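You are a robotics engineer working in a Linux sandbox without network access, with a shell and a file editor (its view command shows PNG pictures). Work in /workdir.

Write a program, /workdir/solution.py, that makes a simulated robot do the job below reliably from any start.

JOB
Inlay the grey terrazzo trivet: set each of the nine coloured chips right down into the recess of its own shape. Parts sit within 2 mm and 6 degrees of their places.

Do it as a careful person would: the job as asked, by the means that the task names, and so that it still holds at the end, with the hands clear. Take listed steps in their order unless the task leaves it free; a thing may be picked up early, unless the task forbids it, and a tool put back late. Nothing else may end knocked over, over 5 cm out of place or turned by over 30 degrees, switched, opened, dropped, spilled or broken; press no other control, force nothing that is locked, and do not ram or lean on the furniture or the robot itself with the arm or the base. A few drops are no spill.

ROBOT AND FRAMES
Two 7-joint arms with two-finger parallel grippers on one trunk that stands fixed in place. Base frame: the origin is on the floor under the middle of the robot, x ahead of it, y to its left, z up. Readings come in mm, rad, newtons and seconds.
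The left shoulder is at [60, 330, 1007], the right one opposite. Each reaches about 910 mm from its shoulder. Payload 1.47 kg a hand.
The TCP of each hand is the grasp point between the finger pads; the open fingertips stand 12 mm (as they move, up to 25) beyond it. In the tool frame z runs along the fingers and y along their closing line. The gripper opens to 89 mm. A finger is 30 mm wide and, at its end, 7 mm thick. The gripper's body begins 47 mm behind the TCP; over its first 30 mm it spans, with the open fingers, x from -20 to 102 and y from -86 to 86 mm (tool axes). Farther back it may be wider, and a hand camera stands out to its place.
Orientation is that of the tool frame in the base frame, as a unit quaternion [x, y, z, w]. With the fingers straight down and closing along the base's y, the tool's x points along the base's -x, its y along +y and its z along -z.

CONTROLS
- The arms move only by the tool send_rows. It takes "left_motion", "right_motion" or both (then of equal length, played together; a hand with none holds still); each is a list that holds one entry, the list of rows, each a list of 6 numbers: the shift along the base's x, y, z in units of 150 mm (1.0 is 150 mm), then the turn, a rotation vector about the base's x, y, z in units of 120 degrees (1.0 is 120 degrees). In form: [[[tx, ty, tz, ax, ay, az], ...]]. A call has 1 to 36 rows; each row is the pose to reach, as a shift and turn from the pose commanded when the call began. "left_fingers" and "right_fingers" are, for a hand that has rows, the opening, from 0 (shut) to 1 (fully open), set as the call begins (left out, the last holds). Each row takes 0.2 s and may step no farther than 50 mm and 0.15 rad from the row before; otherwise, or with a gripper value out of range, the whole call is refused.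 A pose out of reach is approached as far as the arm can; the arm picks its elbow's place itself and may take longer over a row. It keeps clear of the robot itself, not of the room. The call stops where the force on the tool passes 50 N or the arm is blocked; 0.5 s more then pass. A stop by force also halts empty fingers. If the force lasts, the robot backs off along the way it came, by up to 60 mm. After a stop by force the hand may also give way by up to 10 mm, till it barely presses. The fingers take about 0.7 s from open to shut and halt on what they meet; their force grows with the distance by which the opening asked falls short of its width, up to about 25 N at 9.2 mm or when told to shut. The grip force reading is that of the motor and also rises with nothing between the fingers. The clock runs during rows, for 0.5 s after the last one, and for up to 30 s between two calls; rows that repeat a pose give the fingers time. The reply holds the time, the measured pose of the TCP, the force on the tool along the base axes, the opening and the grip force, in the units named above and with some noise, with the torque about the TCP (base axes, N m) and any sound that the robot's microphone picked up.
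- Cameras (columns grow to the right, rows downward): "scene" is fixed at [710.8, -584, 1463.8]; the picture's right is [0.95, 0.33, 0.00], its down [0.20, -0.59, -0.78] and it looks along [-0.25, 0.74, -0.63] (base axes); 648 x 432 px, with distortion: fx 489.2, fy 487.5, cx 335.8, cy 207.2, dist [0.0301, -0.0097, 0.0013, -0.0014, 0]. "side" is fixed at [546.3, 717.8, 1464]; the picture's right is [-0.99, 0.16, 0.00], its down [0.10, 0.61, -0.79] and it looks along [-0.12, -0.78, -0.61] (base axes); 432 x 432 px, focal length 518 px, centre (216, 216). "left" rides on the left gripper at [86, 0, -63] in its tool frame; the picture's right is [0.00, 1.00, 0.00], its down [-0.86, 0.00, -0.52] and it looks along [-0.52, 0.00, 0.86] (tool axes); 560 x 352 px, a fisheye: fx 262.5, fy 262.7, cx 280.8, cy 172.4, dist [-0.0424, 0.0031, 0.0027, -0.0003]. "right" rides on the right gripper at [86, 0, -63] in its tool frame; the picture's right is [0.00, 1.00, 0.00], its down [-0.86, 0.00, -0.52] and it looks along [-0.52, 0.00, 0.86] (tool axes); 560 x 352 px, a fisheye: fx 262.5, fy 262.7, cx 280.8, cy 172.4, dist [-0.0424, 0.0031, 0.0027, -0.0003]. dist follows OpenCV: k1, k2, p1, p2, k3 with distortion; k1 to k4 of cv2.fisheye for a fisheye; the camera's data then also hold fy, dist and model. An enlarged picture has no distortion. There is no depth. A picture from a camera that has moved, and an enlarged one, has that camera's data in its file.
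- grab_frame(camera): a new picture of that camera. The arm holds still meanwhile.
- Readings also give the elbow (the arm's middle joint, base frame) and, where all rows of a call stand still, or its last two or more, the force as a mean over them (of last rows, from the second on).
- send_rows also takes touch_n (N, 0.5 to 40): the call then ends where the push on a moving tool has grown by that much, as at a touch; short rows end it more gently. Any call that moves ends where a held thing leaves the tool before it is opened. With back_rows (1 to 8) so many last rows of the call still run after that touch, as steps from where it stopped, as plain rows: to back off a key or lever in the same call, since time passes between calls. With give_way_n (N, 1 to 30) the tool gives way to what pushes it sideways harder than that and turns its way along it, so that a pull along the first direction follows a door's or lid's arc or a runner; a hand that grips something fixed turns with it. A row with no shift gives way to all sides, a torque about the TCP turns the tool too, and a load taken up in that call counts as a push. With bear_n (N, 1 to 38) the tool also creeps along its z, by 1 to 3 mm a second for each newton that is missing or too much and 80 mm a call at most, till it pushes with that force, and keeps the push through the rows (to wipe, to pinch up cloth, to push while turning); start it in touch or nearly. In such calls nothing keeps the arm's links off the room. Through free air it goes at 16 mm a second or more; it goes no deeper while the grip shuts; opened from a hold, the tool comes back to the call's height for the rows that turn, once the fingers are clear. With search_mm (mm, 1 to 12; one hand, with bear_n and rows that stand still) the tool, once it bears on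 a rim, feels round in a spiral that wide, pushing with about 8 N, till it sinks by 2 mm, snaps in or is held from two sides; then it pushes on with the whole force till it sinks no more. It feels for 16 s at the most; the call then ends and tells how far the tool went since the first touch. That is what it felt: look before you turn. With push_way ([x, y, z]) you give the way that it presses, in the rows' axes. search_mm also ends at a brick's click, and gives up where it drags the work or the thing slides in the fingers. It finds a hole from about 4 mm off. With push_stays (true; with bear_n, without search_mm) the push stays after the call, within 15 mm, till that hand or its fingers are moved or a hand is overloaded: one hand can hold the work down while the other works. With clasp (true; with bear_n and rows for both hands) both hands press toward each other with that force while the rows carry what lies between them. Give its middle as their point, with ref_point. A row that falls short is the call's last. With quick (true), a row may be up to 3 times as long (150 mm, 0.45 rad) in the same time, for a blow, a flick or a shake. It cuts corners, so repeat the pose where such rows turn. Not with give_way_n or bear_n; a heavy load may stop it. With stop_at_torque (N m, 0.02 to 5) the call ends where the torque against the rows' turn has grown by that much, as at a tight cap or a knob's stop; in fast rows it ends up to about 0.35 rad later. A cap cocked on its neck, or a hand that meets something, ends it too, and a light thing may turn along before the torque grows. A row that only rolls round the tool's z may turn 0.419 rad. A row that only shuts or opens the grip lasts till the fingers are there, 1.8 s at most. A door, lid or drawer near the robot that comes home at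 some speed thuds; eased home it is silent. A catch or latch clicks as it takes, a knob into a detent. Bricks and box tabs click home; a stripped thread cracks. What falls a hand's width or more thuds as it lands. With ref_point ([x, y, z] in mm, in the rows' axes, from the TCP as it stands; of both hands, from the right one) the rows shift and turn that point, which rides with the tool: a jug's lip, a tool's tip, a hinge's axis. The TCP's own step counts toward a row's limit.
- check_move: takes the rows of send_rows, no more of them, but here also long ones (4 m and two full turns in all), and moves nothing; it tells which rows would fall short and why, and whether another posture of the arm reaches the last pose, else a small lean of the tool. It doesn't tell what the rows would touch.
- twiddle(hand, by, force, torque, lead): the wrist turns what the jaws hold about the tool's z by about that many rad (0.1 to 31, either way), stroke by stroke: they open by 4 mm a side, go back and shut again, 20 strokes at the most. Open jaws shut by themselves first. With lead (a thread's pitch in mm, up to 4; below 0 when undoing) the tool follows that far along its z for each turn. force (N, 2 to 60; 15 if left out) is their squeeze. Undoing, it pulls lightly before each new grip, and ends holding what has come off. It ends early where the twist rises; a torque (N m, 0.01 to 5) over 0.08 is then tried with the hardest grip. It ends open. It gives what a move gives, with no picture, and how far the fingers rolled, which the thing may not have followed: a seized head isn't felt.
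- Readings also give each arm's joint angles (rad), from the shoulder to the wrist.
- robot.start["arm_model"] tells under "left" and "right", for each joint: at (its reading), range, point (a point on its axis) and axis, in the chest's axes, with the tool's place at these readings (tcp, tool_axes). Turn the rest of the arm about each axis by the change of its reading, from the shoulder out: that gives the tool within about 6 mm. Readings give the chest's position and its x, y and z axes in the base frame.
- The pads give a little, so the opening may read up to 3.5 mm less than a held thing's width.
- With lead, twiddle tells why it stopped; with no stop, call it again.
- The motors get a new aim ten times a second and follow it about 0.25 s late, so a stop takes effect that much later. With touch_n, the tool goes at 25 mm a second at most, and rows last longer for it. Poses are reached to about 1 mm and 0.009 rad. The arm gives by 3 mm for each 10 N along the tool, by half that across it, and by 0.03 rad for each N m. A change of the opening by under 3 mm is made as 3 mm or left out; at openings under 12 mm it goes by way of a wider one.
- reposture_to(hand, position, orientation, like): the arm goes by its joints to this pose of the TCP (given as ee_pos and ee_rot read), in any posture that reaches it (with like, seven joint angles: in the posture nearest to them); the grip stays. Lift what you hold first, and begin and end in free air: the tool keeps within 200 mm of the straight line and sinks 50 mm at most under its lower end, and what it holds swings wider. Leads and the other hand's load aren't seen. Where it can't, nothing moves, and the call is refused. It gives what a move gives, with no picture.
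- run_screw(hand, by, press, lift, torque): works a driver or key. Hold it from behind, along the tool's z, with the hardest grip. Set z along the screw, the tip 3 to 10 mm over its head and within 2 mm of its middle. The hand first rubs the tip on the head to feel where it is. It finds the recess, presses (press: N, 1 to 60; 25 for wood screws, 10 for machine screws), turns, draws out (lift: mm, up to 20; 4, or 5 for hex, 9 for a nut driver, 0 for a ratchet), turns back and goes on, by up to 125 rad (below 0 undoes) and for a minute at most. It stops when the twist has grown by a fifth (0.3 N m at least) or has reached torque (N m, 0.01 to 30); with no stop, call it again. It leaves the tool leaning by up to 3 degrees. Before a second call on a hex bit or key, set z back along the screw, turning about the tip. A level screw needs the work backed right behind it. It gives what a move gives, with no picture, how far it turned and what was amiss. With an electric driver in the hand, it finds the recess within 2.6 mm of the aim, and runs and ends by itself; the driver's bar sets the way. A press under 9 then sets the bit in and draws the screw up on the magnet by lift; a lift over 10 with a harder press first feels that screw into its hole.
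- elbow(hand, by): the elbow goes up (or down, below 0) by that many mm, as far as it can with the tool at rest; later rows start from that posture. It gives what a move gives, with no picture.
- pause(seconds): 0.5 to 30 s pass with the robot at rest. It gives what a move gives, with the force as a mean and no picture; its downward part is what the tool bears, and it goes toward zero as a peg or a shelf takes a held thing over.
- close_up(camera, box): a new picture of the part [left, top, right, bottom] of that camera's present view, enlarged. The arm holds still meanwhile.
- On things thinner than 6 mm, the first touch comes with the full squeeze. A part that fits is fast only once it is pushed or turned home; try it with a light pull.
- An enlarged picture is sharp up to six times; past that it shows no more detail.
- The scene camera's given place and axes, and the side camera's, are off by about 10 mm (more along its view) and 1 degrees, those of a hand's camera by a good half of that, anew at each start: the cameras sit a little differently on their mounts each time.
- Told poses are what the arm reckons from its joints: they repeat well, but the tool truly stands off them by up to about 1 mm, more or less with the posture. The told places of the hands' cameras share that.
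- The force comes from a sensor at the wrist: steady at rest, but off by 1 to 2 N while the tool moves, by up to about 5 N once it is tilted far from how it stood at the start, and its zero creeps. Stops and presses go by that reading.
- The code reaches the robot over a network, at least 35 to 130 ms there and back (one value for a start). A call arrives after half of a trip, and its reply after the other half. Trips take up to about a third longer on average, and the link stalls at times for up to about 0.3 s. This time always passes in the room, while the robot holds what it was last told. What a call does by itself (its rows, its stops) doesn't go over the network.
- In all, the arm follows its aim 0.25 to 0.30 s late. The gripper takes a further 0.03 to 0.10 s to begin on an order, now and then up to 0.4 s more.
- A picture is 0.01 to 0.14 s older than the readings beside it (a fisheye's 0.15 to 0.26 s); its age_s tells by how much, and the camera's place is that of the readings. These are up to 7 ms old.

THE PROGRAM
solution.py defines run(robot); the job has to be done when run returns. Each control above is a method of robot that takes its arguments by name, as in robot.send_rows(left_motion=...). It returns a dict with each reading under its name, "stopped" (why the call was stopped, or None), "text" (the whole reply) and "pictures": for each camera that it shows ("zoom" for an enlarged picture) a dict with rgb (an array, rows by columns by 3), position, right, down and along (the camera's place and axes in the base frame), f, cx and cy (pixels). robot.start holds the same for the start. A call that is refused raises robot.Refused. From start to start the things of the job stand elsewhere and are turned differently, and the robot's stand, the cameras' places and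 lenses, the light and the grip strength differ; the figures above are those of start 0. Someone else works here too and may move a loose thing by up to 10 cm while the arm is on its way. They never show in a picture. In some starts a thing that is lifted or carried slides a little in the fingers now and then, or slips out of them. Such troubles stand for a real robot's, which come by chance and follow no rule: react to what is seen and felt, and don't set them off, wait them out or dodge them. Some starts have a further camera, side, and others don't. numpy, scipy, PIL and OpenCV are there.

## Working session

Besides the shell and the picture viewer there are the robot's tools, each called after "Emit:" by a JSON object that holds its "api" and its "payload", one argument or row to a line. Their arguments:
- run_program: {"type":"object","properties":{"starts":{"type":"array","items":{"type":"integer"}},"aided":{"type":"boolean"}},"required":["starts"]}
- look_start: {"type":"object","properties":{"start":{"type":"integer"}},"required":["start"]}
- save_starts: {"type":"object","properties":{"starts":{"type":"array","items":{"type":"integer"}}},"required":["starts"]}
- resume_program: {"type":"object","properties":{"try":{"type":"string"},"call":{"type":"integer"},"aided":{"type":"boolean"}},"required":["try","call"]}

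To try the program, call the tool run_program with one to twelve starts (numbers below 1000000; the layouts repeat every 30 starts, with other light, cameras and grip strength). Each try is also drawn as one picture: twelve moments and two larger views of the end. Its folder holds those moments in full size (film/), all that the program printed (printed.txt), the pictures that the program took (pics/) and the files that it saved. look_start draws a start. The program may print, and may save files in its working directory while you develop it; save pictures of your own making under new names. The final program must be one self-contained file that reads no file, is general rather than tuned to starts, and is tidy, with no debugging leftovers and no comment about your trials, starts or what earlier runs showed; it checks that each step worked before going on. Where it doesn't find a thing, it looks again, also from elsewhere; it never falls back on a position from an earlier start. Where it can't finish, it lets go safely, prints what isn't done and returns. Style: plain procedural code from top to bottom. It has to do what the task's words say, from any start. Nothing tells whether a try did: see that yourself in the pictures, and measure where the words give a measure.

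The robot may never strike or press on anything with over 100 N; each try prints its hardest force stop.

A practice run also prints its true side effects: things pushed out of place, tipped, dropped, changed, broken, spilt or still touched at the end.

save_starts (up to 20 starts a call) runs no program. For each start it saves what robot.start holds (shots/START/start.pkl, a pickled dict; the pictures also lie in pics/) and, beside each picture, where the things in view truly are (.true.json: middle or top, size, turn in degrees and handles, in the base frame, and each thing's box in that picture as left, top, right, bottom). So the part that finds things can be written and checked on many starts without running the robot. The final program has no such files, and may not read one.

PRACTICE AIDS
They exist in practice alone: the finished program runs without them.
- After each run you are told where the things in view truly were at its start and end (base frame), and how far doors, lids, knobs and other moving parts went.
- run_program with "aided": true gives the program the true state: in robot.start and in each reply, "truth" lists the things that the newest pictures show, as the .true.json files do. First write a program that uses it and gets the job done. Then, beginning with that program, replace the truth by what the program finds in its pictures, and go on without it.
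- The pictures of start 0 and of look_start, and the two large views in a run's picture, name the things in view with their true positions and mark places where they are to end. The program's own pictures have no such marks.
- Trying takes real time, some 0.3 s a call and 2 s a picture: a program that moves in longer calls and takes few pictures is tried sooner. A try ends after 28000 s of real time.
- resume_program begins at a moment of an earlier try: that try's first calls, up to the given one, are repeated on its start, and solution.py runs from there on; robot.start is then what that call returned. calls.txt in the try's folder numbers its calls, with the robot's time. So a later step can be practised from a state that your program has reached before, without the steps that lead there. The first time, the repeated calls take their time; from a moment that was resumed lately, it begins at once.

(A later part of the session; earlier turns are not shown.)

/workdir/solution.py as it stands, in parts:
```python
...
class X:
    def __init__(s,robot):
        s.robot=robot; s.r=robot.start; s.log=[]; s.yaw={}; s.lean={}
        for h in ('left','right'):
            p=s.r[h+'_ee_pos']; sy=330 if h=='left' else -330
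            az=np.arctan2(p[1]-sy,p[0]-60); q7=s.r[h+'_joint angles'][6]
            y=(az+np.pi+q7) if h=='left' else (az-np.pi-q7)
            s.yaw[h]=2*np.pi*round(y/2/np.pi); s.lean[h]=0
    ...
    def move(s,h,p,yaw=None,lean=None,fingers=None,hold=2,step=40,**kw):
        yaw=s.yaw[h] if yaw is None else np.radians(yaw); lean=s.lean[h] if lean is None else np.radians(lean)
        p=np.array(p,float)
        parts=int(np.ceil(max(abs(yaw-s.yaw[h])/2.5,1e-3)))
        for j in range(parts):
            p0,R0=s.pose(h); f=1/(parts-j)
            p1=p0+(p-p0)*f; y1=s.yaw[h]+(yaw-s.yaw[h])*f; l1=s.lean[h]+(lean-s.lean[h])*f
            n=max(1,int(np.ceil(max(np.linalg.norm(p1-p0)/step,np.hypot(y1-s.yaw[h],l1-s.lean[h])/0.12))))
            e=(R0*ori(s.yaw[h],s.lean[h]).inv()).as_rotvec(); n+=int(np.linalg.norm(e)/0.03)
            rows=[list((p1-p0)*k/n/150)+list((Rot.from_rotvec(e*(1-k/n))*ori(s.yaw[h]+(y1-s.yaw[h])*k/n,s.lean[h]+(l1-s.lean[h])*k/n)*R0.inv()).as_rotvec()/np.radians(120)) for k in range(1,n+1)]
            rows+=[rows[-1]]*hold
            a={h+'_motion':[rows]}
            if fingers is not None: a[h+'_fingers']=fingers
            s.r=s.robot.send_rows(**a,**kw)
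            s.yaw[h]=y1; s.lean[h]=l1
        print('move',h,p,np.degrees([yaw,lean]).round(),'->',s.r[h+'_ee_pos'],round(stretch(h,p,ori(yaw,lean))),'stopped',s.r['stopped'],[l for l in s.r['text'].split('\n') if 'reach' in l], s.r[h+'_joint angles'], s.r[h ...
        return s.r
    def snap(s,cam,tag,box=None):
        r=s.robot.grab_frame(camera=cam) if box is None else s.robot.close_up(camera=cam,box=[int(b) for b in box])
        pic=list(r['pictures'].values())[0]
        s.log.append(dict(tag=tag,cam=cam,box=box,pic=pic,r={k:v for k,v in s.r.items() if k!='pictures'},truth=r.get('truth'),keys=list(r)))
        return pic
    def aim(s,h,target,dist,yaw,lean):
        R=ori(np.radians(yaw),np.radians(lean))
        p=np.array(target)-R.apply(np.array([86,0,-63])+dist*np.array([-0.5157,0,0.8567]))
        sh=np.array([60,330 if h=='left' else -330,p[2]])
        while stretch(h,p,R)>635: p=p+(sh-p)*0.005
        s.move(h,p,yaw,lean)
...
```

```bash
mkdir -p /workdir/src; cd /workdir; cat > src/a_base.py <<'EOF'
"""Inlay the terrazzo trivet: set each of the nine chips down into its own recess.

The hand cameras are calibrated on the trivet.  Chips and recesses are measured by fitting
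their outlines to enlarged pictures.  Each chip is gripped by two parallel sides, measured
again in the fingers, lowered into its recess by feel, and checked.  A chip that no single
grip can bring to its recess is first set down on a free spot of the table.
Lengths are in mm, angles in rad, and a pose is a 4 x 4 matrix.
"""
from types import SimpleNamespace

import cv2
import numpy as np
from scipy.optimize import least_squares
from scipy.spatial.transform import Rotation

# ---------------------------------------------------------------- the parts

# A chip's frame lies in the middle of its top face; its outline runs anticlockwise.
OUTLINE = {
    "red": [(-23, -14), (23, -14), (9, 14), (-13, 14)],
    "yellow": [(20.5, 2), (4.5, 17), (-20.5, 17), (-15.5, -17), (14.5, -17)],
    "teal": [(-12, 11), (-24, -11), (12, -11), (24, 11)],
    "purple": [(20, -4), (12, 19), (-14, 19), (-20, 0), (-8, -19), (9, -19)],
    "orange": [(-20, -16), (20, -16), (20, 2), (-2, 16), (-20, 16)],
    "green": [(20, -12), (25, 0), (12, 12), (-21, 12), (-25, 3), (-16, -12)],
    "blue": [(-21, -15), (9, -15), (21, 15), (-21, 15)],
    "pink": [(22, 8), (17, 18), (-22, 18), (-5, -18), (5, -18)],
    "black": [(23, -1), (20, 13), (-15, 13), (-23, -13), (3, -13)],
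}
OUTLINE = {name: np.array(corners, float) for name, corners in OUTLINE.items()}
HALF_TURN_FITS = ("teal",)

# The trivet's pattern: x, y and degrees of each recess, from the middle of its top face.
PATTERN = {
    "red": (63.2, 66.1, -70), "yellow": (63.7, 2.6, 25), "teal": (61.0, -60.7, 50),
    "purple": (-0.5, 60.3, -25), "orange": (-0.1, -1.6, -105), "green": (0.3, -61.0, -40),
    "blue": (-59.2, 61.3, 70), "pink": (-59.0, 4.6, 110), "black": (-62.4, -60.5, 10),
}

# Colours against neutral grey, as log(red / green) and log(blue / green).
TINT = {
    "red": (1.0, 0.0), "yellow": (0.22, -1.1), "teal": (-0.85, -0.07), "purple": (0.38, 0.7),
    "orange": (0.5, -0.4), "green": (-0.5, -0.7), "blue": (-0.42, 0.6), "pink": (0.5, 0.17),
    "black": (0.0, 0.0), "cork": (0.28, -0.48),
}

CHIP_HEIGHT, BEVEL = 16.0, 0.4
TRIVET_HALF, TRIVET_HEIGHT = 96.0, 14.0
RECESS_DEPTH, CHAMFER, PLAY = 5.0, 1.1, 0.4

# ---------------------------------------------------------------- the robot

SIDE = {"left": 1, "right": -1}
SHOULDER = {hand: np.array([60.0, 330.0 * side, 1007.0]) for hand, side in SIDE.items()}
WRIST_BACK, WRIST_ASIDE = 246.8, 76.0   # the wrist's middle, seen from the TCP
STRETCH = 636.0                         # farthest that the wrist is taken from the shoulder
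TURN_MARGIN = np.radians(30)            # kept from the ends of the last joint
FINGER_HALF, FINGER_THICK, FULL_OPENING = 15.0, 7.0, 88.8
MOUNT = np.array([[0, -0.8558, -0.5173, 86], [1, 0, 0, 0],
                  [0, -0.5173, 0.8558, -63], [0, 0, 0, 1.0]])   # a hand camera, as drawn


class Trouble(Exception):
    """A step did not work."""


# ---------------------------------------------------------------- geometry

def pose_of(position, rotation):
    pose = np.eye(4)
    pose[:3, :3], pose[:3, 3] = rotation.as_matrix(), position
    return pose


def flat_pose(x, y, z, yaw=0.0):
    return pose_of([x, y, z], Rotation.from_euler("z", yaw))


def small_pose(change):
    return pose_of(change[:3], Rotation.from_rotvec(change[3:6]))


def change_of(pose):
    return np.r_[pose[:3, 3], Rotation.from_matrix(pose[:3, :3]).as_rotvec()]


def yaw_of(pose):
    return np.arctan2(pose[1, 0], pose[0, 0])


def wrap(angle):
    return (angle + np.pi) % (2 * np.pi) - np.pi


def place(pose, points):
    """Points of a thing's own frame in the outer frame; flat points count as at height 0."""
    points = np.asarray(points, float)
    return points @ pose[:3, :points.shape[-1]].T + pose[:3, 3]


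def at_height(outline, z):
    return np.c_[outline, np.full(len(outline), z)]


def rectangle(x0, x1, y0, y1):
    return np.array([(x0, y0), (x1, y0), (x1, y1), (x0, y1)], float)


def sides_of(outline):
    """Outward normals of an anticlockwise outline's sides, and their distances from 0."""
    along = np.roll(outline, -1, 0) - outline
    normals = np.c_[along[:, 1], -along[:, 0]] / np.linalg.norm(along, axis=1)[:, None]
    return normals, (normals * outline).sum(1)


def grown(outline, by):
    normals, _ = sides_of(outline)
    before = np.roll(normals, 1, 0)
    return outline + by * (normals + before) / (1 + (normals * before).sum(1))[:, None]


def gap_between(one, other):
    """Free distance between two convex outlines; below 0 where they overlap."""
    gaps = []
    for a, b in ((one, other), (other, one)):
        normals, distances = sides_of(a[:, :2])
        gaps.append(((b[:, :2] @ normals.T).min(0) - distances).max())
    return max(gaps)


def recess_pose(name, z=0.0):
    x, y, degrees = PATTERN[name]
    return flat_pose(x, y, z, np.radians(degrees))


def seat_pose(job, name):
    """The pose of a chip that lies right down in its recess."""
    return job.trivet @ recess_pose(name, CHIP_HEIGHT - RECESS_DEPTH)


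def chip_corners(name):
    full, inner = OUTLINE[name], grown(OUTLINE[name], -BEVEL)
    return np.vstack([at_height(inner, 0), at_height(full, -BEVEL),
                      at_height(full, BEVEL - CHIP_HEIGHT), at_height(inner, -CHIP_HEIGHT)])


def table_height(job):
    return job.trivet[2, 3] - TRIVET_HEIGHT


# ---------------------------------------------------------------- moving an arm

def tool_rotation(yaw, lean):
    """Fingers down, then leant about the closing line toward the camera's side, and turned."""
    return Rotation.from_euler("ZY", [yaw, lean + np.pi])


def fingertip_length(opening):
    """How far the fingertips stand beyond the TCP; they swing on 55 mm links."""
    return np.sqrt(55.0 ** 2 - (opening / 2 - 8.9) ** 2) - 30.0


def stretch(hand, position, rotation):
    x, y, z = rotation.apply(SHOULDER[hand] - position, inverse=True)
    return np.hypot(np.hypot(x, y) - WRIST_ASIDE, z + WRIST_BACK)


def within_reach(hand, position, rotation):
    """The position, drawn level toward the shoulder as far as needed."""
    position = np.array(position, float)
    for _ in range(200):
        if stretch(hand, position, rotation) <= STRETCH + 4:
            break
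        position[:2] += 0.004 * (SHOULDER[hand] - position)[:2]
    return position


def bearing(hand, position):
    return np.arctan2(position[1] - SHOULDER[hand][1], position[0] - SHOULDER[hand][0])


def wrist_turn(hand, position, yaw):
    """How far the last joint stands from the end of its one turn, for a tool at this yaw."""
    return SIDE[hand] * (yaw - bearing(hand, position)) % (2 * np.pi)


def yaw_at_turn(hand, position, turn):
    return bearing(hand, position) + SIDE[hand] * turn


def can_reach(hand, position, yaw, lean):
    return (abs(wrist_turn(hand, position, yaw) - np.pi) < np.pi - TURN_MARGIN
            and stretch(hand, position, tool_rotation(yaw, lean)) < STRETCH)


def new_arm(start, hand):
    position = np.array(start[hand + "_ee_pos"], float)
    rotation = Rotation.from_quat(start[hand + "_ee_rot"])
    closing = rotation.apply([0, 1, 0])
    about = yaw_at_turn(hand, position, start[hand + "_joint angles"][6] + np.pi)
    yaw = about + wrap(np.arctan2(-closing[0], closing[1]) - about)
    return SimpleNamespace(
        hand=hand, aim=position.copy(), aim_rotation=rotation, yaw=yaw, lean=0.0,
        position=position, rotation=rotation, opening=start[hand + "_grip_width"],
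        force=np.zeros(3), lens=start["pictures"][hand], mount=MOUNT.copy(), grey=np.zeros(2),
        top=None, parked=False, held=None)


def send(job, arm, poses, opening=None, **options):
    """Play (position, rotation) pairs as one call; tells whether it ran to its end."""
    rows = [np.r_[(position - arm.aim) / 150,
                  (rotation * arm.aim_rotation.inv()).as_rotvec() / np.radians(120)].tolist()
            for position, rotation in poses]
    options[arm.hand + "_motion"] = [rows]
    if opening is not None:
        options[arm.hand + "_fingers"] = float(np.clip(opening / FULL_OPENING, 0, 1))
    reply = job.robot.send_rows(**options)
    arm.position = np.array(reply[arm.hand + "_ee_pos"], float)
    arm.rotation = Rotation.from_quat(reply[arm.hand + "_ee_rot"])
    arm.opening = reply[arm.hand + "_grip_width"]
    arm.force = np.array(reply[arm.hand + "_force"], float)
    ended = not reply["stopped"] and "out of reach" not in reply["text"]
    if ended:
        # The readings scatter about the commanded pose, so they correct it only by a share.
        position, rotation = poses[-1]
        miss = (arm.rotation * rotation.inv()).as_rotvec()
        arm.aim = position + 0.2 * (arm.position - position)
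        arm.aim_rotation = Rotation.from_rotvec(0.2 * miss) * rotation
    else:
        arm.aim, arm.aim_rotation = arm.position.copy(), arm.rotation
        closing = arm.rotation.apply([0, 1, 0])
        arm.yaw += wrap(np.arctan2(-closing[0], closing[1]) - arm.yaw)
        arm.lean = -(tool_rotation(arm.yaw, 0).inv() * arm.rotation).as_rotvec()[1] * -1
    return ended


def move(job, arm, position, yaw=None, lean=None, step=40.0, opening=None, **options):
    """Go in a line, within reach and the way round that the wrist allows."""
    yaw = arm.yaw if yaw is None else yaw_at_turn(
        arm.hand, position, wrist_turn(arm.hand, position, yaw))
    lean = arm.lean if lean is None else lean
    begin, end = np.r_[arm.aim, arm.yaw, arm.lean], np.r_[position, yaw, lean]
    askew = (arm.aim_rotation * tool_rotation(arm.yaw, arm.lean).inv()).as_rotvec()
    count = 1 + int(max(np.linalg.norm((end - begin)[:3]) / step,
                        (np.linalg.norm((end - begin)[3:]) + np.linalg.norm(askew)) / 0.12))
    shares = np.arange(1, count + 1) / count
    per_call = 18 if abs(yaw - arm.yaw) > 2.4 else 33
    arm.parked = False
    for first in range(0, count, per_call):
        poses = []
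        for share in shares[first:first + per_call]:
            way = begin + share * (end - begin)
            rotation = Rotation.from_rotvec((1 - share) * askew) * tool_rotation(*way[3:])
            poses.append((within_reach(arm.hand, way[:3], rotation), rotation))
        if share == 1:
            poses += [poses[-1]] * 2
        arm.yaw, arm.lean = way[3:]
        if not send(job, arm, poses, opening if first == 0 else None, **options):
            return False
    return True


def set_fingers(job, arm, opening):
    send(job, arm, [(arm.aim, arm.aim_rotation)] * 5, opening)


def travel_height(job, arm, lean):
    """TCP height at which the fingertips and a held chip pass over the parts."""
    return table_height(job) + 56 + 25 * np.cos(lean) + 25 * abs(np.sin(lean))


def travel(job, arm, position, yaw, lean, opening=None):
    """Rise clear of the parts, then go to a pose above them."""
    clear = travel_height(job, arm, arm.lean)
    if arm.aim[2] < clear - 3:
        move(job, arm, [*arm.aim[:2], clear], step=15)
    position = [*position[:2], max(position[2], travel_height(job, arm, lean))]
    if not move(job, arm, position, yaw, lean, step=30, opening=opening):
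        raise Trouble(f"the {arm.hand} hand was stopped on its way")


def park(job, arm):
    """Take a hand up and back, out of the other's way."""
    if arm.parked:
        return
    home = SHOULDER[arm.hand] + [340, 130 * SIDE[arm.hand], 90]
    if arm.aim[2] < home[2] - 60:
        move(job, arm, [*arm.aim[:2], home[2] - 60], step=25)
    move(job, arm, home, yaw_at_turn(arm.hand, home, np.radians(150)), 0.0)
    arm.parked = True


def take_arm(job, hand):
    """Make room for this hand, and return it."""
    for other in job.arms.values():
        if other.hand != hand:
            park(job, other)
    arm = job.arms[hand]
    if job.trivet is not None and arm.top is not None:
        job.trivet[2, 3] = arm.top
    return arm

EOF
cat > src/b_vision.py <<'EOF'

# ---------------------------------------------------------------- pictures

def look(job, arm, points):
    """An enlarged picture of the hand camera that shows these points."""
    lens = arm.lens
    camera = pose_of(arm.position, arm.rotation) @ arm.mount
    rays = place(np.linalg.inv(camera), points)
    aside = np.linalg.norm(rays[:, :2], axis=1) + 1e-9
    angle = np.minimum(np.arctan2(aside, rays[:, 2]), 0.72)
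    radius = angle * np.polyval([*lens["dist"][3::-1], 1], angle ** 2)
    pixels = lens["f"] * rays[:, :2] * (radius / aside)[:, None] + [lens["cx"], lens["cy"]]
    size = np.array(lens["rgb"].shape[1::-1])
    middle = (pixels.min(0) + pixels.max(0)) / 2
    half = np.maximum(np.ptp(pixels, axis=0) / 2, 45)
    box = np.r_[np.maximum(middle - half, 0), np.minimum(middle + half, size)]
    picture = job.robot.close_up(camera=arm.hand, box=[int(v) for v in box])["pictures"]["zoom"]
    # The picture's axes give the tool's orientation more finely than the readings do.
    axes = np.array([picture["right"], picture["down"], picture["along"]]).T
    tool = pose_of(arm.position, Rotation.from_matrix(axes @ MOUNT[:3, :3].T))
    logs = np.log(cv2.GaussianBlur(picture["rgb"].astype(np.float32), (0, 0), 0.8) + 6)
    view = SimpleNamespace(
        tool=tool, camera=tool @ arm.mount, f=picture["f"],
        centre=np.array([picture["cx"], picture["cy"]]), light=logs.mean(2),
        tint=(logs[..., ::2] - logs[..., 1:2] - arm.grey).astype(np.float32),
        hidden=np.zeros(logs.shape[:2], np.uint8))
    hide_fingers(view, arm.opening)
    return view


def project(view, points, camera=None):
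    rays = place(np.linalg.inv(view.camera if camera is None else camera), points)
    return view.f * rays[..., :2] / np.maximum(rays[..., 2:], 1.0) + view.centre


def sample(image, pixels, outside=0):
    pixels = np.asarray(pixels, np.float32)
    grid = pixels.reshape(len(pixels), -1, 2)
    values = cv2.remap(image, grid[..., 0], grid[..., 1], cv2.INTER_LINEAR,
                       borderValue=(outside,) * 4)
    return values.reshape(pixels.shape[:-1] + image.shape[2:])


def cover(image, pixels, value=1):
    hull = cv2.convexHull(np.round(16 * np.clip(pixels, -2e4, 2e4)).astype(np.int32))
    return cv2.fillConvexPoly(image, hull, value, shift=4)


def hide_fingers(view, opening):
    tip, inner = fingertip_length(opening), opening / 2 - 1.5
    for side in (1, -1):
        for outer, end in ((inner + FINGER_THICK + 3, tip + 1.5), (inner + 18, tip - 16),
                           (inner + 50, tip - 32)):
            base = rectangle(-FINGER_HALF - 2, FINGER_HALF + 2, side * inner, side * outer)
            block = np.vstack([at_height(base, end), at_height(base, -40)])
            cover(view.hidden, project(view, place(view.tool, block)))


def chip_pixels(view, name, pose, margin=0.0):
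    outline = grown(OUTLINE[name], margin)
    block = np.vstack([at_height(outline, margin), at_height(outline, -CHIP_HEIGHT)])
    return project(view, place(pose, block))


def square_about(point, half):
    return place(flat_pose(*point), rectangle(-half, half, -half, half))


def from_above(view, image, pose, half, pitch, outside=0):
    """The picture laid flat on a pose's plane: columns along its x, rows along its y."""
    ticks = np.arange(-round(half / pitch), round(half / pitch) + 1) * pitch
    return sample(image, project(view, place(pose, np.dstack(np.meshgrid(ticks, ticks)))), outside)


def unlikeness(view, name):
    """A picture that is near 0 in this chip's colour and near 1 on neutral things."""
    if name == "black":
        strength = np.linalg.norm(view.tint, axis=2)
        return view.light + 1.5 * np.clip(strength - 0.25, 0, 0.5)
    tint = np.array(TINT[name], np.float32)
    along = view.tint @ tint / (tint @ tint)
    across = view.tint @ (tint[::-1] * np.float32([1, -1])) / (tint @ tint)
    off_hue = np.maximum(abs(across) / np.maximum(along, 0.7) - 0.12, 0)
    return np.minimum(np.hypot(np.maximum(1 - along / 0.75, 0), 3 * off_hue), 1.3)


# ---------------------------------------------------------------- fitting outlines

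def find_edges(view, image, pose, loops, reach):
    """Points along the loops, each with the steepest outward rise of the picture near it."""
    points, normals = [], []
    for loop in loops:
        corners = project(view, place(pose, loop))
        for i in range(len(loop)):
            length = np.linalg.norm(loop[i] - loop[i - 1])
            way = corners[i] - corners[i - 1]
            if length < 3.5 or np.linalg.norm(way) < 6:
                continue
            normal = np.array([way[1], -way[0]]) / np.linalg.norm(way)
            normal *= np.sign(normal @ (corners[i] - corners.mean(0)))
            for share in np.linspace(1.5 / length, 1 - 1.5 / length, int(length / 2) + 1):
                points.append(loop[i - 1] + share * (loop[i] - loop[i - 1]))
                normals.append(normal)
    points, normals = np.array(points).reshape(-1, 3), np.array(normals).reshape(-1, 2)
    pixels = project(view, place(pose, points))
    scale = view.f / np.maximum(place(np.linalg.inv(view.camera) @ pose, points)[:, 2], 1.0)
    edges = SimpleNamespace(points=points, normals=normals, scale=scale, pixels=pixels,
                            rise=np.zeros(len(points)), seen=np.zeros(len(points), bool))
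    if len(points) == 0:
        return edges
    pitch = max(0.5 / np.median(scale), reach / 24)
    span = max(3, round(0.25 / pitch))
    ticks = np.arange(-round(reach / pitch) - span, round(reach / pitch) + span + 1) * pitch
    across = (normals * scale[:, None])[:, None, None]
    grid = (pixels[:, None, None] + ticks[:, None, None] * across
            + np.linspace(-1, 1, 7)[:, None] * across[..., ::-1] * [1, -1])
    profile = sample(image, grid).mean(2)
    kernel = np.sign(np.arange(-span, span + 1, dtype=np.float32))[None] / span
    rise = cv2.filter2D(profile, -1, kernel)[:, span:-span]
    blind = (sample(view.hidden, grid, 1).max(2) > 0).astype(np.uint8)
    blind = cv2.dilate(blind, np.ones((1, 2 * span + 1), np.uint8))[:, span:-span] > 0
    ticks = ticks[span:-span]
    rise[blind] = 0
    best = (rise * np.exp(-0.5 * (ticks / reach) ** 2)).argmax(1)
    edges.rise = rise[np.arange(len(points)), best]
    near = abs(np.arange(len(ticks)) - best[:, None]) <= span
    weights = np.maximum(rise - 0.6 * edges.rise[:, None], 0) * near + 1e-9
    edges.pixels = pixels + normals * (scale * (weights @ ticks) / weights.sum(1))[:, None]
    edges.seen = ~blind[:, len(ticks) // 2]
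    return edges


def edge_misses(view, edges, pose, camera=None):
    """How far the edges found lie outside those of the thing at this pose."""
    pixels = project(view, place(pose, edges.points), camera)
    return ((edges.pixels - pixels) * edges.normals).sum(1) / edges.scale


def fit_outline(sights, loops_from, expected, spread, reaches, begin=None):
    """Fit a thing's pose to (view, picture) pairs; spread says how far it may be from expected.

    loops_from(eye) gives its outlines as seen from that point of its own frame.
    Returns the pose, the share of the outline in view that agrees, and the edges found.
    """
    change = np.zeros(6) if begin is None else change_of(np.linalg.inv(expected) @ begin)
    for reach in reaches:
        pose = expected @ small_pose(change)
        found = [find_edges(view, image, pose,
                            loops_from(place(np.linalg.inv(pose), view.camera[:3, 3])), reach)
                 for view, image in sights]
        seen = np.concatenate([edges.seen for edges in found])
        if seen.sum() < 15:
            return SimpleNamespace(pose=pose, agreement=0.0, length=0.0, edges=found)

        def misses_at(trial):
            return np.concatenate([edge_misses(view, edges, expected @ small_pose(trial))
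                                   for (view, _), edges in zip(sights, found)])

        misses = misses_at(change)
        slopes = np.array([misses_at(change + 1e-4 * unit) - misses for unit in np.eye(6)]).T / 1e-4
        rise = np.concatenate([edges.rise for edges in found])
        trust = seen * np.clip(rise / 0.2, 0, 1) * 1000 / seen.sum()
        stiffness, step = np.diag(1 / np.square(spread)), np.zeros(6)
        for width in np.geomspace(reach, reach / 5, 6):
            weights = trust / (1 + ((misses + slopes @ step) / width) ** 2) ** 2
            step = np.linalg.solve(slopes.T * weights @ slopes + stiffness,
                                   -slopes.T * weights @ misses - stiffness @ change)
        change += step
    tolerance = np.concatenate([np.maximum(0.3, 0.8 / edges.scale) for edges in found])
    agrees = seen & (rise > 0.08) & (abs(misses_at(change)) < tolerance)
    for edges, part in zip(found, np.split(agrees, np.cumsum([len(e.seen) for e in found])[:-1])):
        edges.agrees = part
    return SimpleNamespace(pose=expected @ small_pose(change), agreement=agrees.sum() / seen.sum(),
                           length=2.0 * agrees.sum(), edges=found)


# ---------------------------------------------------------------- the trivet

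def floor_loops(names, eye):
    """The part of each recess's cork floor that is seen from the eye, drawn on the top face."""
    loops = []
    for name in names:
        outline, floor = place(recess_pose(name), OUTLINE[name])[:, :2], None
        for wider, depth in ((PLAY + CHAMFER, 0), (PLAY, CHAMFER), (PLAY, RECESS_DEPTH)):
            rim = grown(outline, wider)
            rim = np.float32(rim + (eye[:2] - rim) * depth / (eye[2] + depth))
            floor = rim if floor is None else cv2.intersectConvexConvex(floor, rim)[1]
            if floor is None:
                break
        else:
            loops.append(at_height(floor.reshape(-1, 2), 0))
    return loops


def fit_trivet(job, view, expected, spread, reaches):
    """Fit the trivet's pose to the cork floors of its empty recesses."""
    empty = [name for name in PATTERN if name not in job.seated]
    shown = SimpleNamespace(**{**vars(view), "hidden": view.hidden.copy()})
    for name in job.seated:
        cover(shown.hidden, chip_pixels(view, name, expected @ recess_pose(
            name, CHIP_HEIGHT - RECESS_DEPTH), 1.0))
    image = view.tint[..., 1] - view.tint[..., 0]
    return fit_outline([(shown, image)], lambda eye: floor_loops(empty, eye),
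                       expected, spread, reaches)


def match_trivet(job, view, middle, half, heights, yaws):
    """The pose within half of the middle at which the pattern matches the picture best."""
    pitch, size = 2.0, 45
    pattern = np.zeros((2 * size + 1, 2 * size + 1, 2), np.float32)
    for name in PATTERN:
        cover(pattern, place(recess_pose(name), OUTLINE[name])[:, :2] / pitch + size,
              TINT[name if name in job.seated else "cork"])
    tint = cv2.GaussianBlur(view.tint, (0, 0), 1.5) * (view.hidden == 0)[..., None]
    best = (-1.0, None)
    for z in heights:
        for yaw in yaws:
            plane = flat_pose(middle[0], middle[1], z, yaw)
            flat = from_above(view, tint, plane, half + size * pitch, pitch)
            flat += np.random.default_rng(0).normal(0, 0.03, flat.shape).astype(np.float32)
            scores = cv2.matchTemplate(flat, pattern, cv2.TM_CCOEFF_NORMED)
            _, score, _, spot = cv2.minMaxLoc(scores)
            if score > best[0]:
                best = (score, plane @ flat_pose(*(np.array(spot) - len(scores) // 2) * pitch, 0))
    return best


def aim_camera(arm, point, distance, turn, lean):
    """The TCP position and yaw from which the camera looks at a point."""
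    yaw = yaw_at_turn(arm.hand, point, turn)
    ahead = place(MOUNT, [0, 0, distance])
    return np.asarray(point) - tool_rotation(yaw, lean).apply(ahead), yaw


def look_down(job, arm, point, distance, half):
    """A picture from straight above of a square about the point."""
    lean = np.radians(31)
    position, yaw = aim_camera(arm, point, distance, np.pi, lean)
    if job.trivet is None:
        move(job, arm, position, yaw, lean, opening=FULL_OPENING)
    else:
        travel(job, arm, position, yaw, lean, FULL_OPENING)
    return look(job, arm, square_about(point, half))


def find_trivet(job):
    """Search the bench in front of the robot for the trivet, at any height and turn."""
    level = SHOULDER["left"][2] - 150
    for hand, x, y in (("right", 620, 0), ("left", 620, 150), ("right", 620, -200),
                       ("left", 620, 350), ("right", 620, -400)):
        view = look_down(job, take_arm(job, hand), [x, y, level], 380, 240)
        _, pose = match_trivet(job, view, [x, y], 170, level + np.arange(-100, 101, 25),
                               np.radians(np.arange(0, 360, 6)))
        score, pose = match_trivet(job, view, pose[:3, 3], 30, pose[2, 3] + np.arange(-18, 19, 6),
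                                   yaw_of(pose) + np.radians(np.arange(-4, 5, 2)))
        fit = fit_trivet(job, view, pose, [20, 20, 20, 0.02, 0.02, 0.2], (5, 3, 2, 2))
        if score > 0.5 and fit.agreement > 0.6:
            job.trivet = flat_pose(*fit.pose[:3, 3], yaw_of(fit.pose))
            return
    raise Trouble("the trivet was not found")


def calibrate(job, arm):
    """Find how the camera truly sits on the hand, from views of the trivet all round."""
    sights = []
    for turn, lean in ((45, -10), (110, 10), (180, 31), (180, 0), (250, 10), (315, -10)):
        middle, lean = job.trivet[:3, 3], np.radians(lean)
        position, yaw = aim_camera(arm, middle, 200, np.radians(turn), lean)
        travel(job, arm, position, yaw, lean, FULL_OPENING)
        view = look(job, arm, square_about(middle, 85))
        _, pose = match_trivet(job, view, middle, 35, middle[2] + np.array([-10, 0, 10]),
                               yaw_of(job.trivet) + np.radians([-3, 0, 3]))
        fit = fit_trivet(job, view, pose, [20, 20, 20, 0.05, 0.05, 0.2], (6, 4, 2, 1.2, 1.2))
        if fit.agreement > 0.7 and fit.length > 250:
            sights.append((view, fit.edges[0]))
    if len(sights) < 5:
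        return False

    def misses(changes):
        trivet, mount = job.trivet @ small_pose(changes[6:]), MOUNT @ small_pose(changes[:6])
        return [edge_misses(view, edges, trivet, view.tool @ mount)[edges.agrees]
                / np.sqrt(edges.agrees.sum()) for view, edges in sights]

    def residuals(changes):
        return np.concatenate([*misses(changes), changes[9:11] * 50])

    changes = least_squares(residuals, np.zeros(12), x_scale="jac").x
    if max(np.linalg.norm(part) for part in misses(changes)) > 0.9:
        return False
    trivet = job.trivet @ small_pose(changes[6:])
    job.trivet = flat_pose(*trivet[:3, 3], yaw_of(trivet))
    arm.mount, arm.top = MOUNT @ small_pose(changes[:6]), trivet[2, 3]
    greys = []
    for view, _ in sights:
        view.camera = view.tool @ arm.mount
        tint = from_above(view, view.tint, job.trivet, 88, 2.0)
        greys.append(tint[from_above(view, view.hidden, job.trivet, 88, 2.0, 1) == 0])
    greys = np.vstack(greys)
    warmth = greys[:, 0] - greys[:, 1]
    arm.grey = arm.grey + np.median(greys[warmth < np.percentile(warmth, 65)], axis=0)
    return True


# ---------------------------------------------------------------- the chips

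def chip_loops(name, eye):
    """The chip's silhouette as seen from the eye."""
    corners = chip_corners(name)
    rays = corners - eye
    along = -eye / np.linalg.norm(eye)
    flat = rays @ np.linalg.svd(along[None])[2][1:].T / (rays @ along)[:, None]
    return [corners[cv2.convexHull(np.float32(1000 * flat), returnPoints=False).ravel()]]


def chip_image(view, name, pose):
    """The picture in which this chip's edges rise; black is judged against its own level."""
    image = unlikeness(view, name)
    if name == "black":
        inside = cover(np.zeros_like(view.hidden), chip_pixels(view, name, pose, -3)) > view.hidden
        if inside.any():
            image = np.clip(image - np.median(image[inside]), 0.1, 0.9)
    return image


def fit_chip(views, name, expected, spread, reaches, begin=None):
    sights = [(view, chip_image(view, name, expected if begin is None else begin))
              for view in views]
    return fit_outline(sights, lambda eye: chip_loops(name, eye), expected, spread, reaches, begin)


def match_chip(view, name, point):
    """The best fit of a level chip whose top lies near the point, at any turn."""
    pitch, size = 1.0, 42
    plane = flat_pose(*point)
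    image = chip_image(view, name, plane)
    image = np.where(view.hidden > 0, np.float32(image.max()), cv2.GaussianBlur(image, (0, 0), 1.5))
    flat = from_above(view, image, plane, size + 14, pitch, float(image.max()))
    eye = view.camera[:3, 3] - point
    trials = []
    for yaw in np.radians(np.arange(0, 360, 6)):
        corners = place(flat_pose(0, 0, 0, yaw), chip_corners(name))
        shadow = corners[:, :2] + (eye - corners)[:, :2] * corners[:, 2:] / (corners[:, 2:] - eye[2])
        inside = cover(np.zeros((2 * size + 1,) * 2, np.float32), shadow / pitch + size)
        ring = cv2.dilate(inside, np.ones((3, 3)), iterations=4) - inside
        rim = inside - cv2.erode(inside, np.ones((3, 3)), iterations=4)
        kernel = ring / ring.sum() - 0.7 * rim / rim.sum() - 0.3 * inside / inside.sum()
        scores = cv2.matchTemplate(flat, kernel, cv2.TM_CCORR)
        _, score, _, spot = cv2.minMaxLoc(scores)
        trials.append((score, yaw, (np.array(spot) - len(scores) // 2) * pitch))
    peaks = [trial for i, trial in enumerate(trials)
             if trial[0] >= max(trials[i - 1][0], trials[(i + 1) % len(trials)][0])]
    fits = [fit_chip([view], name, plane @ flat_pose(*shift, 0, yaw),
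                     [10, 10, 0.5, 0.003, 0.003, 0.3], (3, 2, 1.2, 1.2))
            for _, yaw, shift in sorted(peaks, key=lambda trial: -trial[0])[:4]]
    return max(fits, key=lambda fit: fit.agreement * (fit.length > 60))


def likely_spots(view, name, middle, half):
    """The few points about the middle where a patch of this chip's colour and size lies."""
    pitch = 2.0
    image = unlikeness(view, name)
    flat = from_above(view, image, flat_pose(*middle), half, pitch)
    shown = np.float32(from_above(view, view.hidden, flat_pose(*middle), half, pitch, 1) == 0)
    radius = np.hypot(*np.mgrid[-20:21, -20:21]) * pitch
    means, shares = [], []
    for part in (radius < 11, (radius > 29) & (radius < 38)):
        kernel = np.float32(part) / part.sum()
        shares.append(cv2.filter2D(shown, -1, kernel))
        means.append(cv2.filter2D(flat * shown, -1, kernel) / np.maximum(shares[-1], 0.3))
    contrast = (means[1] - means[0]) * (shares[0] > 0.7)
    spots = []
    for _ in range(4):
        _, score, _, spot = cv2.minMaxLoc(contrast)
        if score < 0.3:
            break
        spots.append(middle + np.r_[(np.array(spot) - len(flat) // 2) * pitch, 0])
        cv2.circle(contrast, spot, 14, 0, -1)
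    return spots
EOF
cat > src/dev.py <<'EOF'


import pickle as _pickle, time as _time
class _Rec:
    def __init__(s,robot): s._r=robot; s.start=robot.start; s.Refused=robot.Refused; s.log=[]
    def __getattr__(s,n):
        def f(**k):
            r=getattr(s._r,n)(**k); s.log.append((n,k,r)); return r
        return f
_run=run
def run(robot):
    rec=_Rec(robot)
    try: _run(rec)
    finally:
        for n,k,r in rec.log:
            for p in r.get('pictures',{}).values():
                p['rgb']=cv2.imencode('.jpg',p['rgb'],[1,98,cv2.IMWRITE_JPEG_SAMPLING_FACTOR,cv2.IMWRITE_JPEG_SAMPLING_FACTOR_444])[1] if 0 else p['rgb']
        _pickle.dump((robot.start,rec.log),open('log.pkl','wb'))
EOF
cat > src/t_survey.py <<'EOF'

def run(robot):
    job = SimpleNamespace(robot=robot, trivet=None, seated=set(), chips={},
                          arms={hand: new_arm(robot.start, hand) for hand in SIDE})
    find_trivet(job)
    print('trivet', job.trivet[:3,3], np.degrees(yaw_of(job.trivet)))
    for hand in ('right','left'):
        arm = take_arm(job, hand)
        print('cal', calibrate(job, arm), change_of(np.linalg.inv(MOUNT)@arm.mount).round(4), job.trivet[:3,3].round(2), np.degrees(yaw_of(job.trivet)).round(2), arm.grey)
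        middle = place(job.trivet, [20, 215*SIDE[hand], 2])
        view = look_down(job, arm, middle, 330, 150)
        T={t['name']:t for t in robot.start['truth']}
        for name in OUTLINE:
            for spot in likely_spots(view, name, middle, 170):
                fit = match_chip(view, name, spot)
                print(name, fit.pose[:3,3].round(1), np.degrees(yaw_of(fit.pose)).round(1), round(fit.agreement,2), fit.length)
        for name in OUTLINE:
            t=T.get(name+' chip')
            if t and (t['centre'][1]-job.trivet[1,3])*SIDE[hand]>0:
                p=np.array(t['centre']); yaw=np.radians(t['yaw'])
                if not can_reach(hand,p,yaw,0): yaw+=np.pi
                if not can_reach(hand,p,yaw,0): continue
                travel(job,arm,p,yaw,0,opening=50)
                view=look(job,arm,square_about(p+[0,0,8],42))
                fit=match_chip(view,name,p+[0,0,8])
                print('close',name, (fit.pose[:3,3]-p).round(1), np.degrees(wrap(yaw_of(fit.pose)-np.radians(t['yaw']))).round(1), round(fit.agreement,2), fit.length)
EOF
cat src/a_base.py src/b_vision.py src/t_survey.py src/dev.py > solution.py; df -h /workdir | tail -1
```

```text
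/dev/vda        252G  1.6G   80G   2% /
```

Emit:
{"api": "run_program", "payload": {
  "starts": [0],
  "aided": true
}}

```text
start 0: the program ran to its end; ended at 117 s after 57 calls; force stops 0; side effects: none; picture: runs/006_start0/film.png
truly, at the start (base frame, mm): grey terrazzo trivet middle [610.0, 50.0, 857.0], turned -90.0 degrees; red chip middle [559.0, -105.0, 858.0], turned -86.0 degrees; yellow chip middle [595.0, 231.0, 858.0], turned 61.0 degrees; teal chip middle [619.0, 294.0, 858.0], turned -20.0 degrees; purple chip middle [669.0, -181.0, 858.0], turned 106.0 degrees; orange chip middle [708.0, -101.0, 858.0], turned -103.0 degrees; green chip middle [519.0, 277.0, 858.0], turned 171.0 degrees; blue chip middle [530.0, -186.0, 858.0], turned -140.0 degrees; pink chip middle [684.0, 237.0, 858.0], turned 102.0 degrees; black chip middle [616.0, -114.0, 858.0], turned 109.0 degrees
truly, at the end (base frame, mm): grey terrazzo trivet middle [610.0, 50.0, 857.0], turned -90.0 degrees; red chip middle [559.0, -105.0, 858.0], turned -86.0 degrees; yellow chip middle [595.0, 231.0, 858.0], turned 61.0 degrees; teal chip middle [619.0, 294.0, 858.0], turned -20.0 degrees; purple chip middle [669.0, -181.0, 858.0], turned 106.0 degrees; orange chip middle [708.0, -101.0, 858.0], turned -103.0 degrees; green chip middle [519.0, 277.0, 858.0], turned 171.0 degrees; blue chip middle [530.0, -186.0, 858.0], turned -140.0 degrees; pink chip middle [684.0, 237.0, 858.0], turned 102.0 degrees; black chip middle [616.0, -114.0, 858.0], turned 109.0 degrees; orange coaster middle [780.0, 180.0, 855.0], turned -90.0 degrees; yellow coaster middle [790.0, 300.0, 855.0], turned -90.0 degrees; felt wax buffer middle [800.0, 50.0, 873.0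], turned -90.0 degrees; purple coaster middle [900.0, 170.0, 855.0], turned -90.0 degrees; green coaster middle [920.0, 290.0, 855.0], turned -90.0 degrees; blue coaster mould middle [910.0, 430.0, 857.0], turned -90.0 degrees
truly, parts that move: spray bottle trigger turns from 0 (shut) to 20 (open) degrees: -0 at the start, -0 to -0 on the way, -0 at the end
trivet [611.95540414  45.38125965 861.6824078 ] -0.2212368260608912
cal True [-5.3866e+00  6.5918e+00 -1.7937e+00  1.9800e-02  2.0000e-03 -1.2800e-02] [609.46  50.26 864.16] 0.58 [ 0.0471069  -0.04971331]
red [ 558.9 -105.5  865.6] -85.8 0.82 110.0
yellow [ 755.9 -164.4  866.2] -70.0 0.21 36.0
yellow [663.4  -5.3 866.2] 132.9 0.32 54.0
yellow [549.  -15.3 866.2] 177.5 0.3 42.0
yellow [609.4  -6.3 866.2] 173.3 0.39 66.0
purple [ 669.6 -181.3  865.5] 105.7 0.97 132.0
orange [ 707.3 -100.6  866.2] -101.9 0.85 136.0
orange [ 707.2 -100.7  866.3] -101.7 0.94 150.0
orange [ 451.1 -198.6  866.2] -179.7 0.51 84.0
orange [ 467.9 -158.5  866.2] -143.3 0.14 24.0
green [ 786.1 -158.5  866.2] -89.4 0.41 68.0
green [ 786.3 -179.3  866.2] -89.5 0.3 50.0
blue [ 529.7 -187.1  865.5] -141.0 0.99 156.0
black [ 457.6 -127.9  866.2] 90.0 0.2 32.0
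black [ 457.3 -108.2  866.2] -89.5 0.33 40.0
black [ 452.7 -175.5  866.2] -162.6 0.29 48.0
black [ 612.3 -115.7  866.2] 96.6 0.39 52.0
close red [-0.4  0.1  7.8] 0.3 1.0 166.0
close purple [-0.2  1.1  7. ] -0.1 1.0 168.0
close orange [-0.5  0.6  8.2] 0.8 1.0 176.0
close blue [-1.2 -0.6  7.3] 0.4 0.94 164.0
close black [-0.2  0.5  8.1] 1.2 0.46 76.0
cal True [ 1.2229  1.5216  4.5606  0.0072  0.0047 -0.0208] [609.94  50.06 864.17] 0.83 [ 0.08161669 -0.06913378]
red [680.8 235.5 866.2] -78.0 0.63 84.0
yellow [595.3 229.4 865.9] 62.2 0.97 132.0
yellow [668.7 113.2 866.2] 54.9 0.23 36.0
yellow [612.4 105.6 866.2] 155.8 0.58 66.0
yellow [567.5 121.4 866.2] 89.9 0.0 0.0
teal [618.8 293.2 865.5] 160.5 1.0 128.0
orange [474.3 272.6 866.2] 111.9 0.12 22.0
orange [798.9 307.2 866.2] 42.9 0.23 24.0
orange [677.8 113.1 866.2] -69.5 0.4 62.0
green [518.6 274.3 866. ] 171.3 0.82 134.0
blue [767.8 413.3 866.2] 12.9 0.0 0.0
pink [684.5 236.9 866.2] 102.0 0.74 100.0
black [457.9 179.6 866.2] -89.3 0.37 38.0
black [457.6 205.6 866.2] -89.5 0.39 38.0
black [463.2 229.8 866.2] -110.9 0.04 4.0
black [525.5 244.2 866.2] -38.1 0.33 54.0
close yellow [0.9 1.3 7.1] 1.6 1.0 168.0
close teal [-0.9  1.1  7.2] -179.3 1.0 160.0
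close green [-0.3  0.2  7.6] 0.8 1.0 164.0
close pink [0.2 0.  8.4] 0.9 0.92 154.0
```

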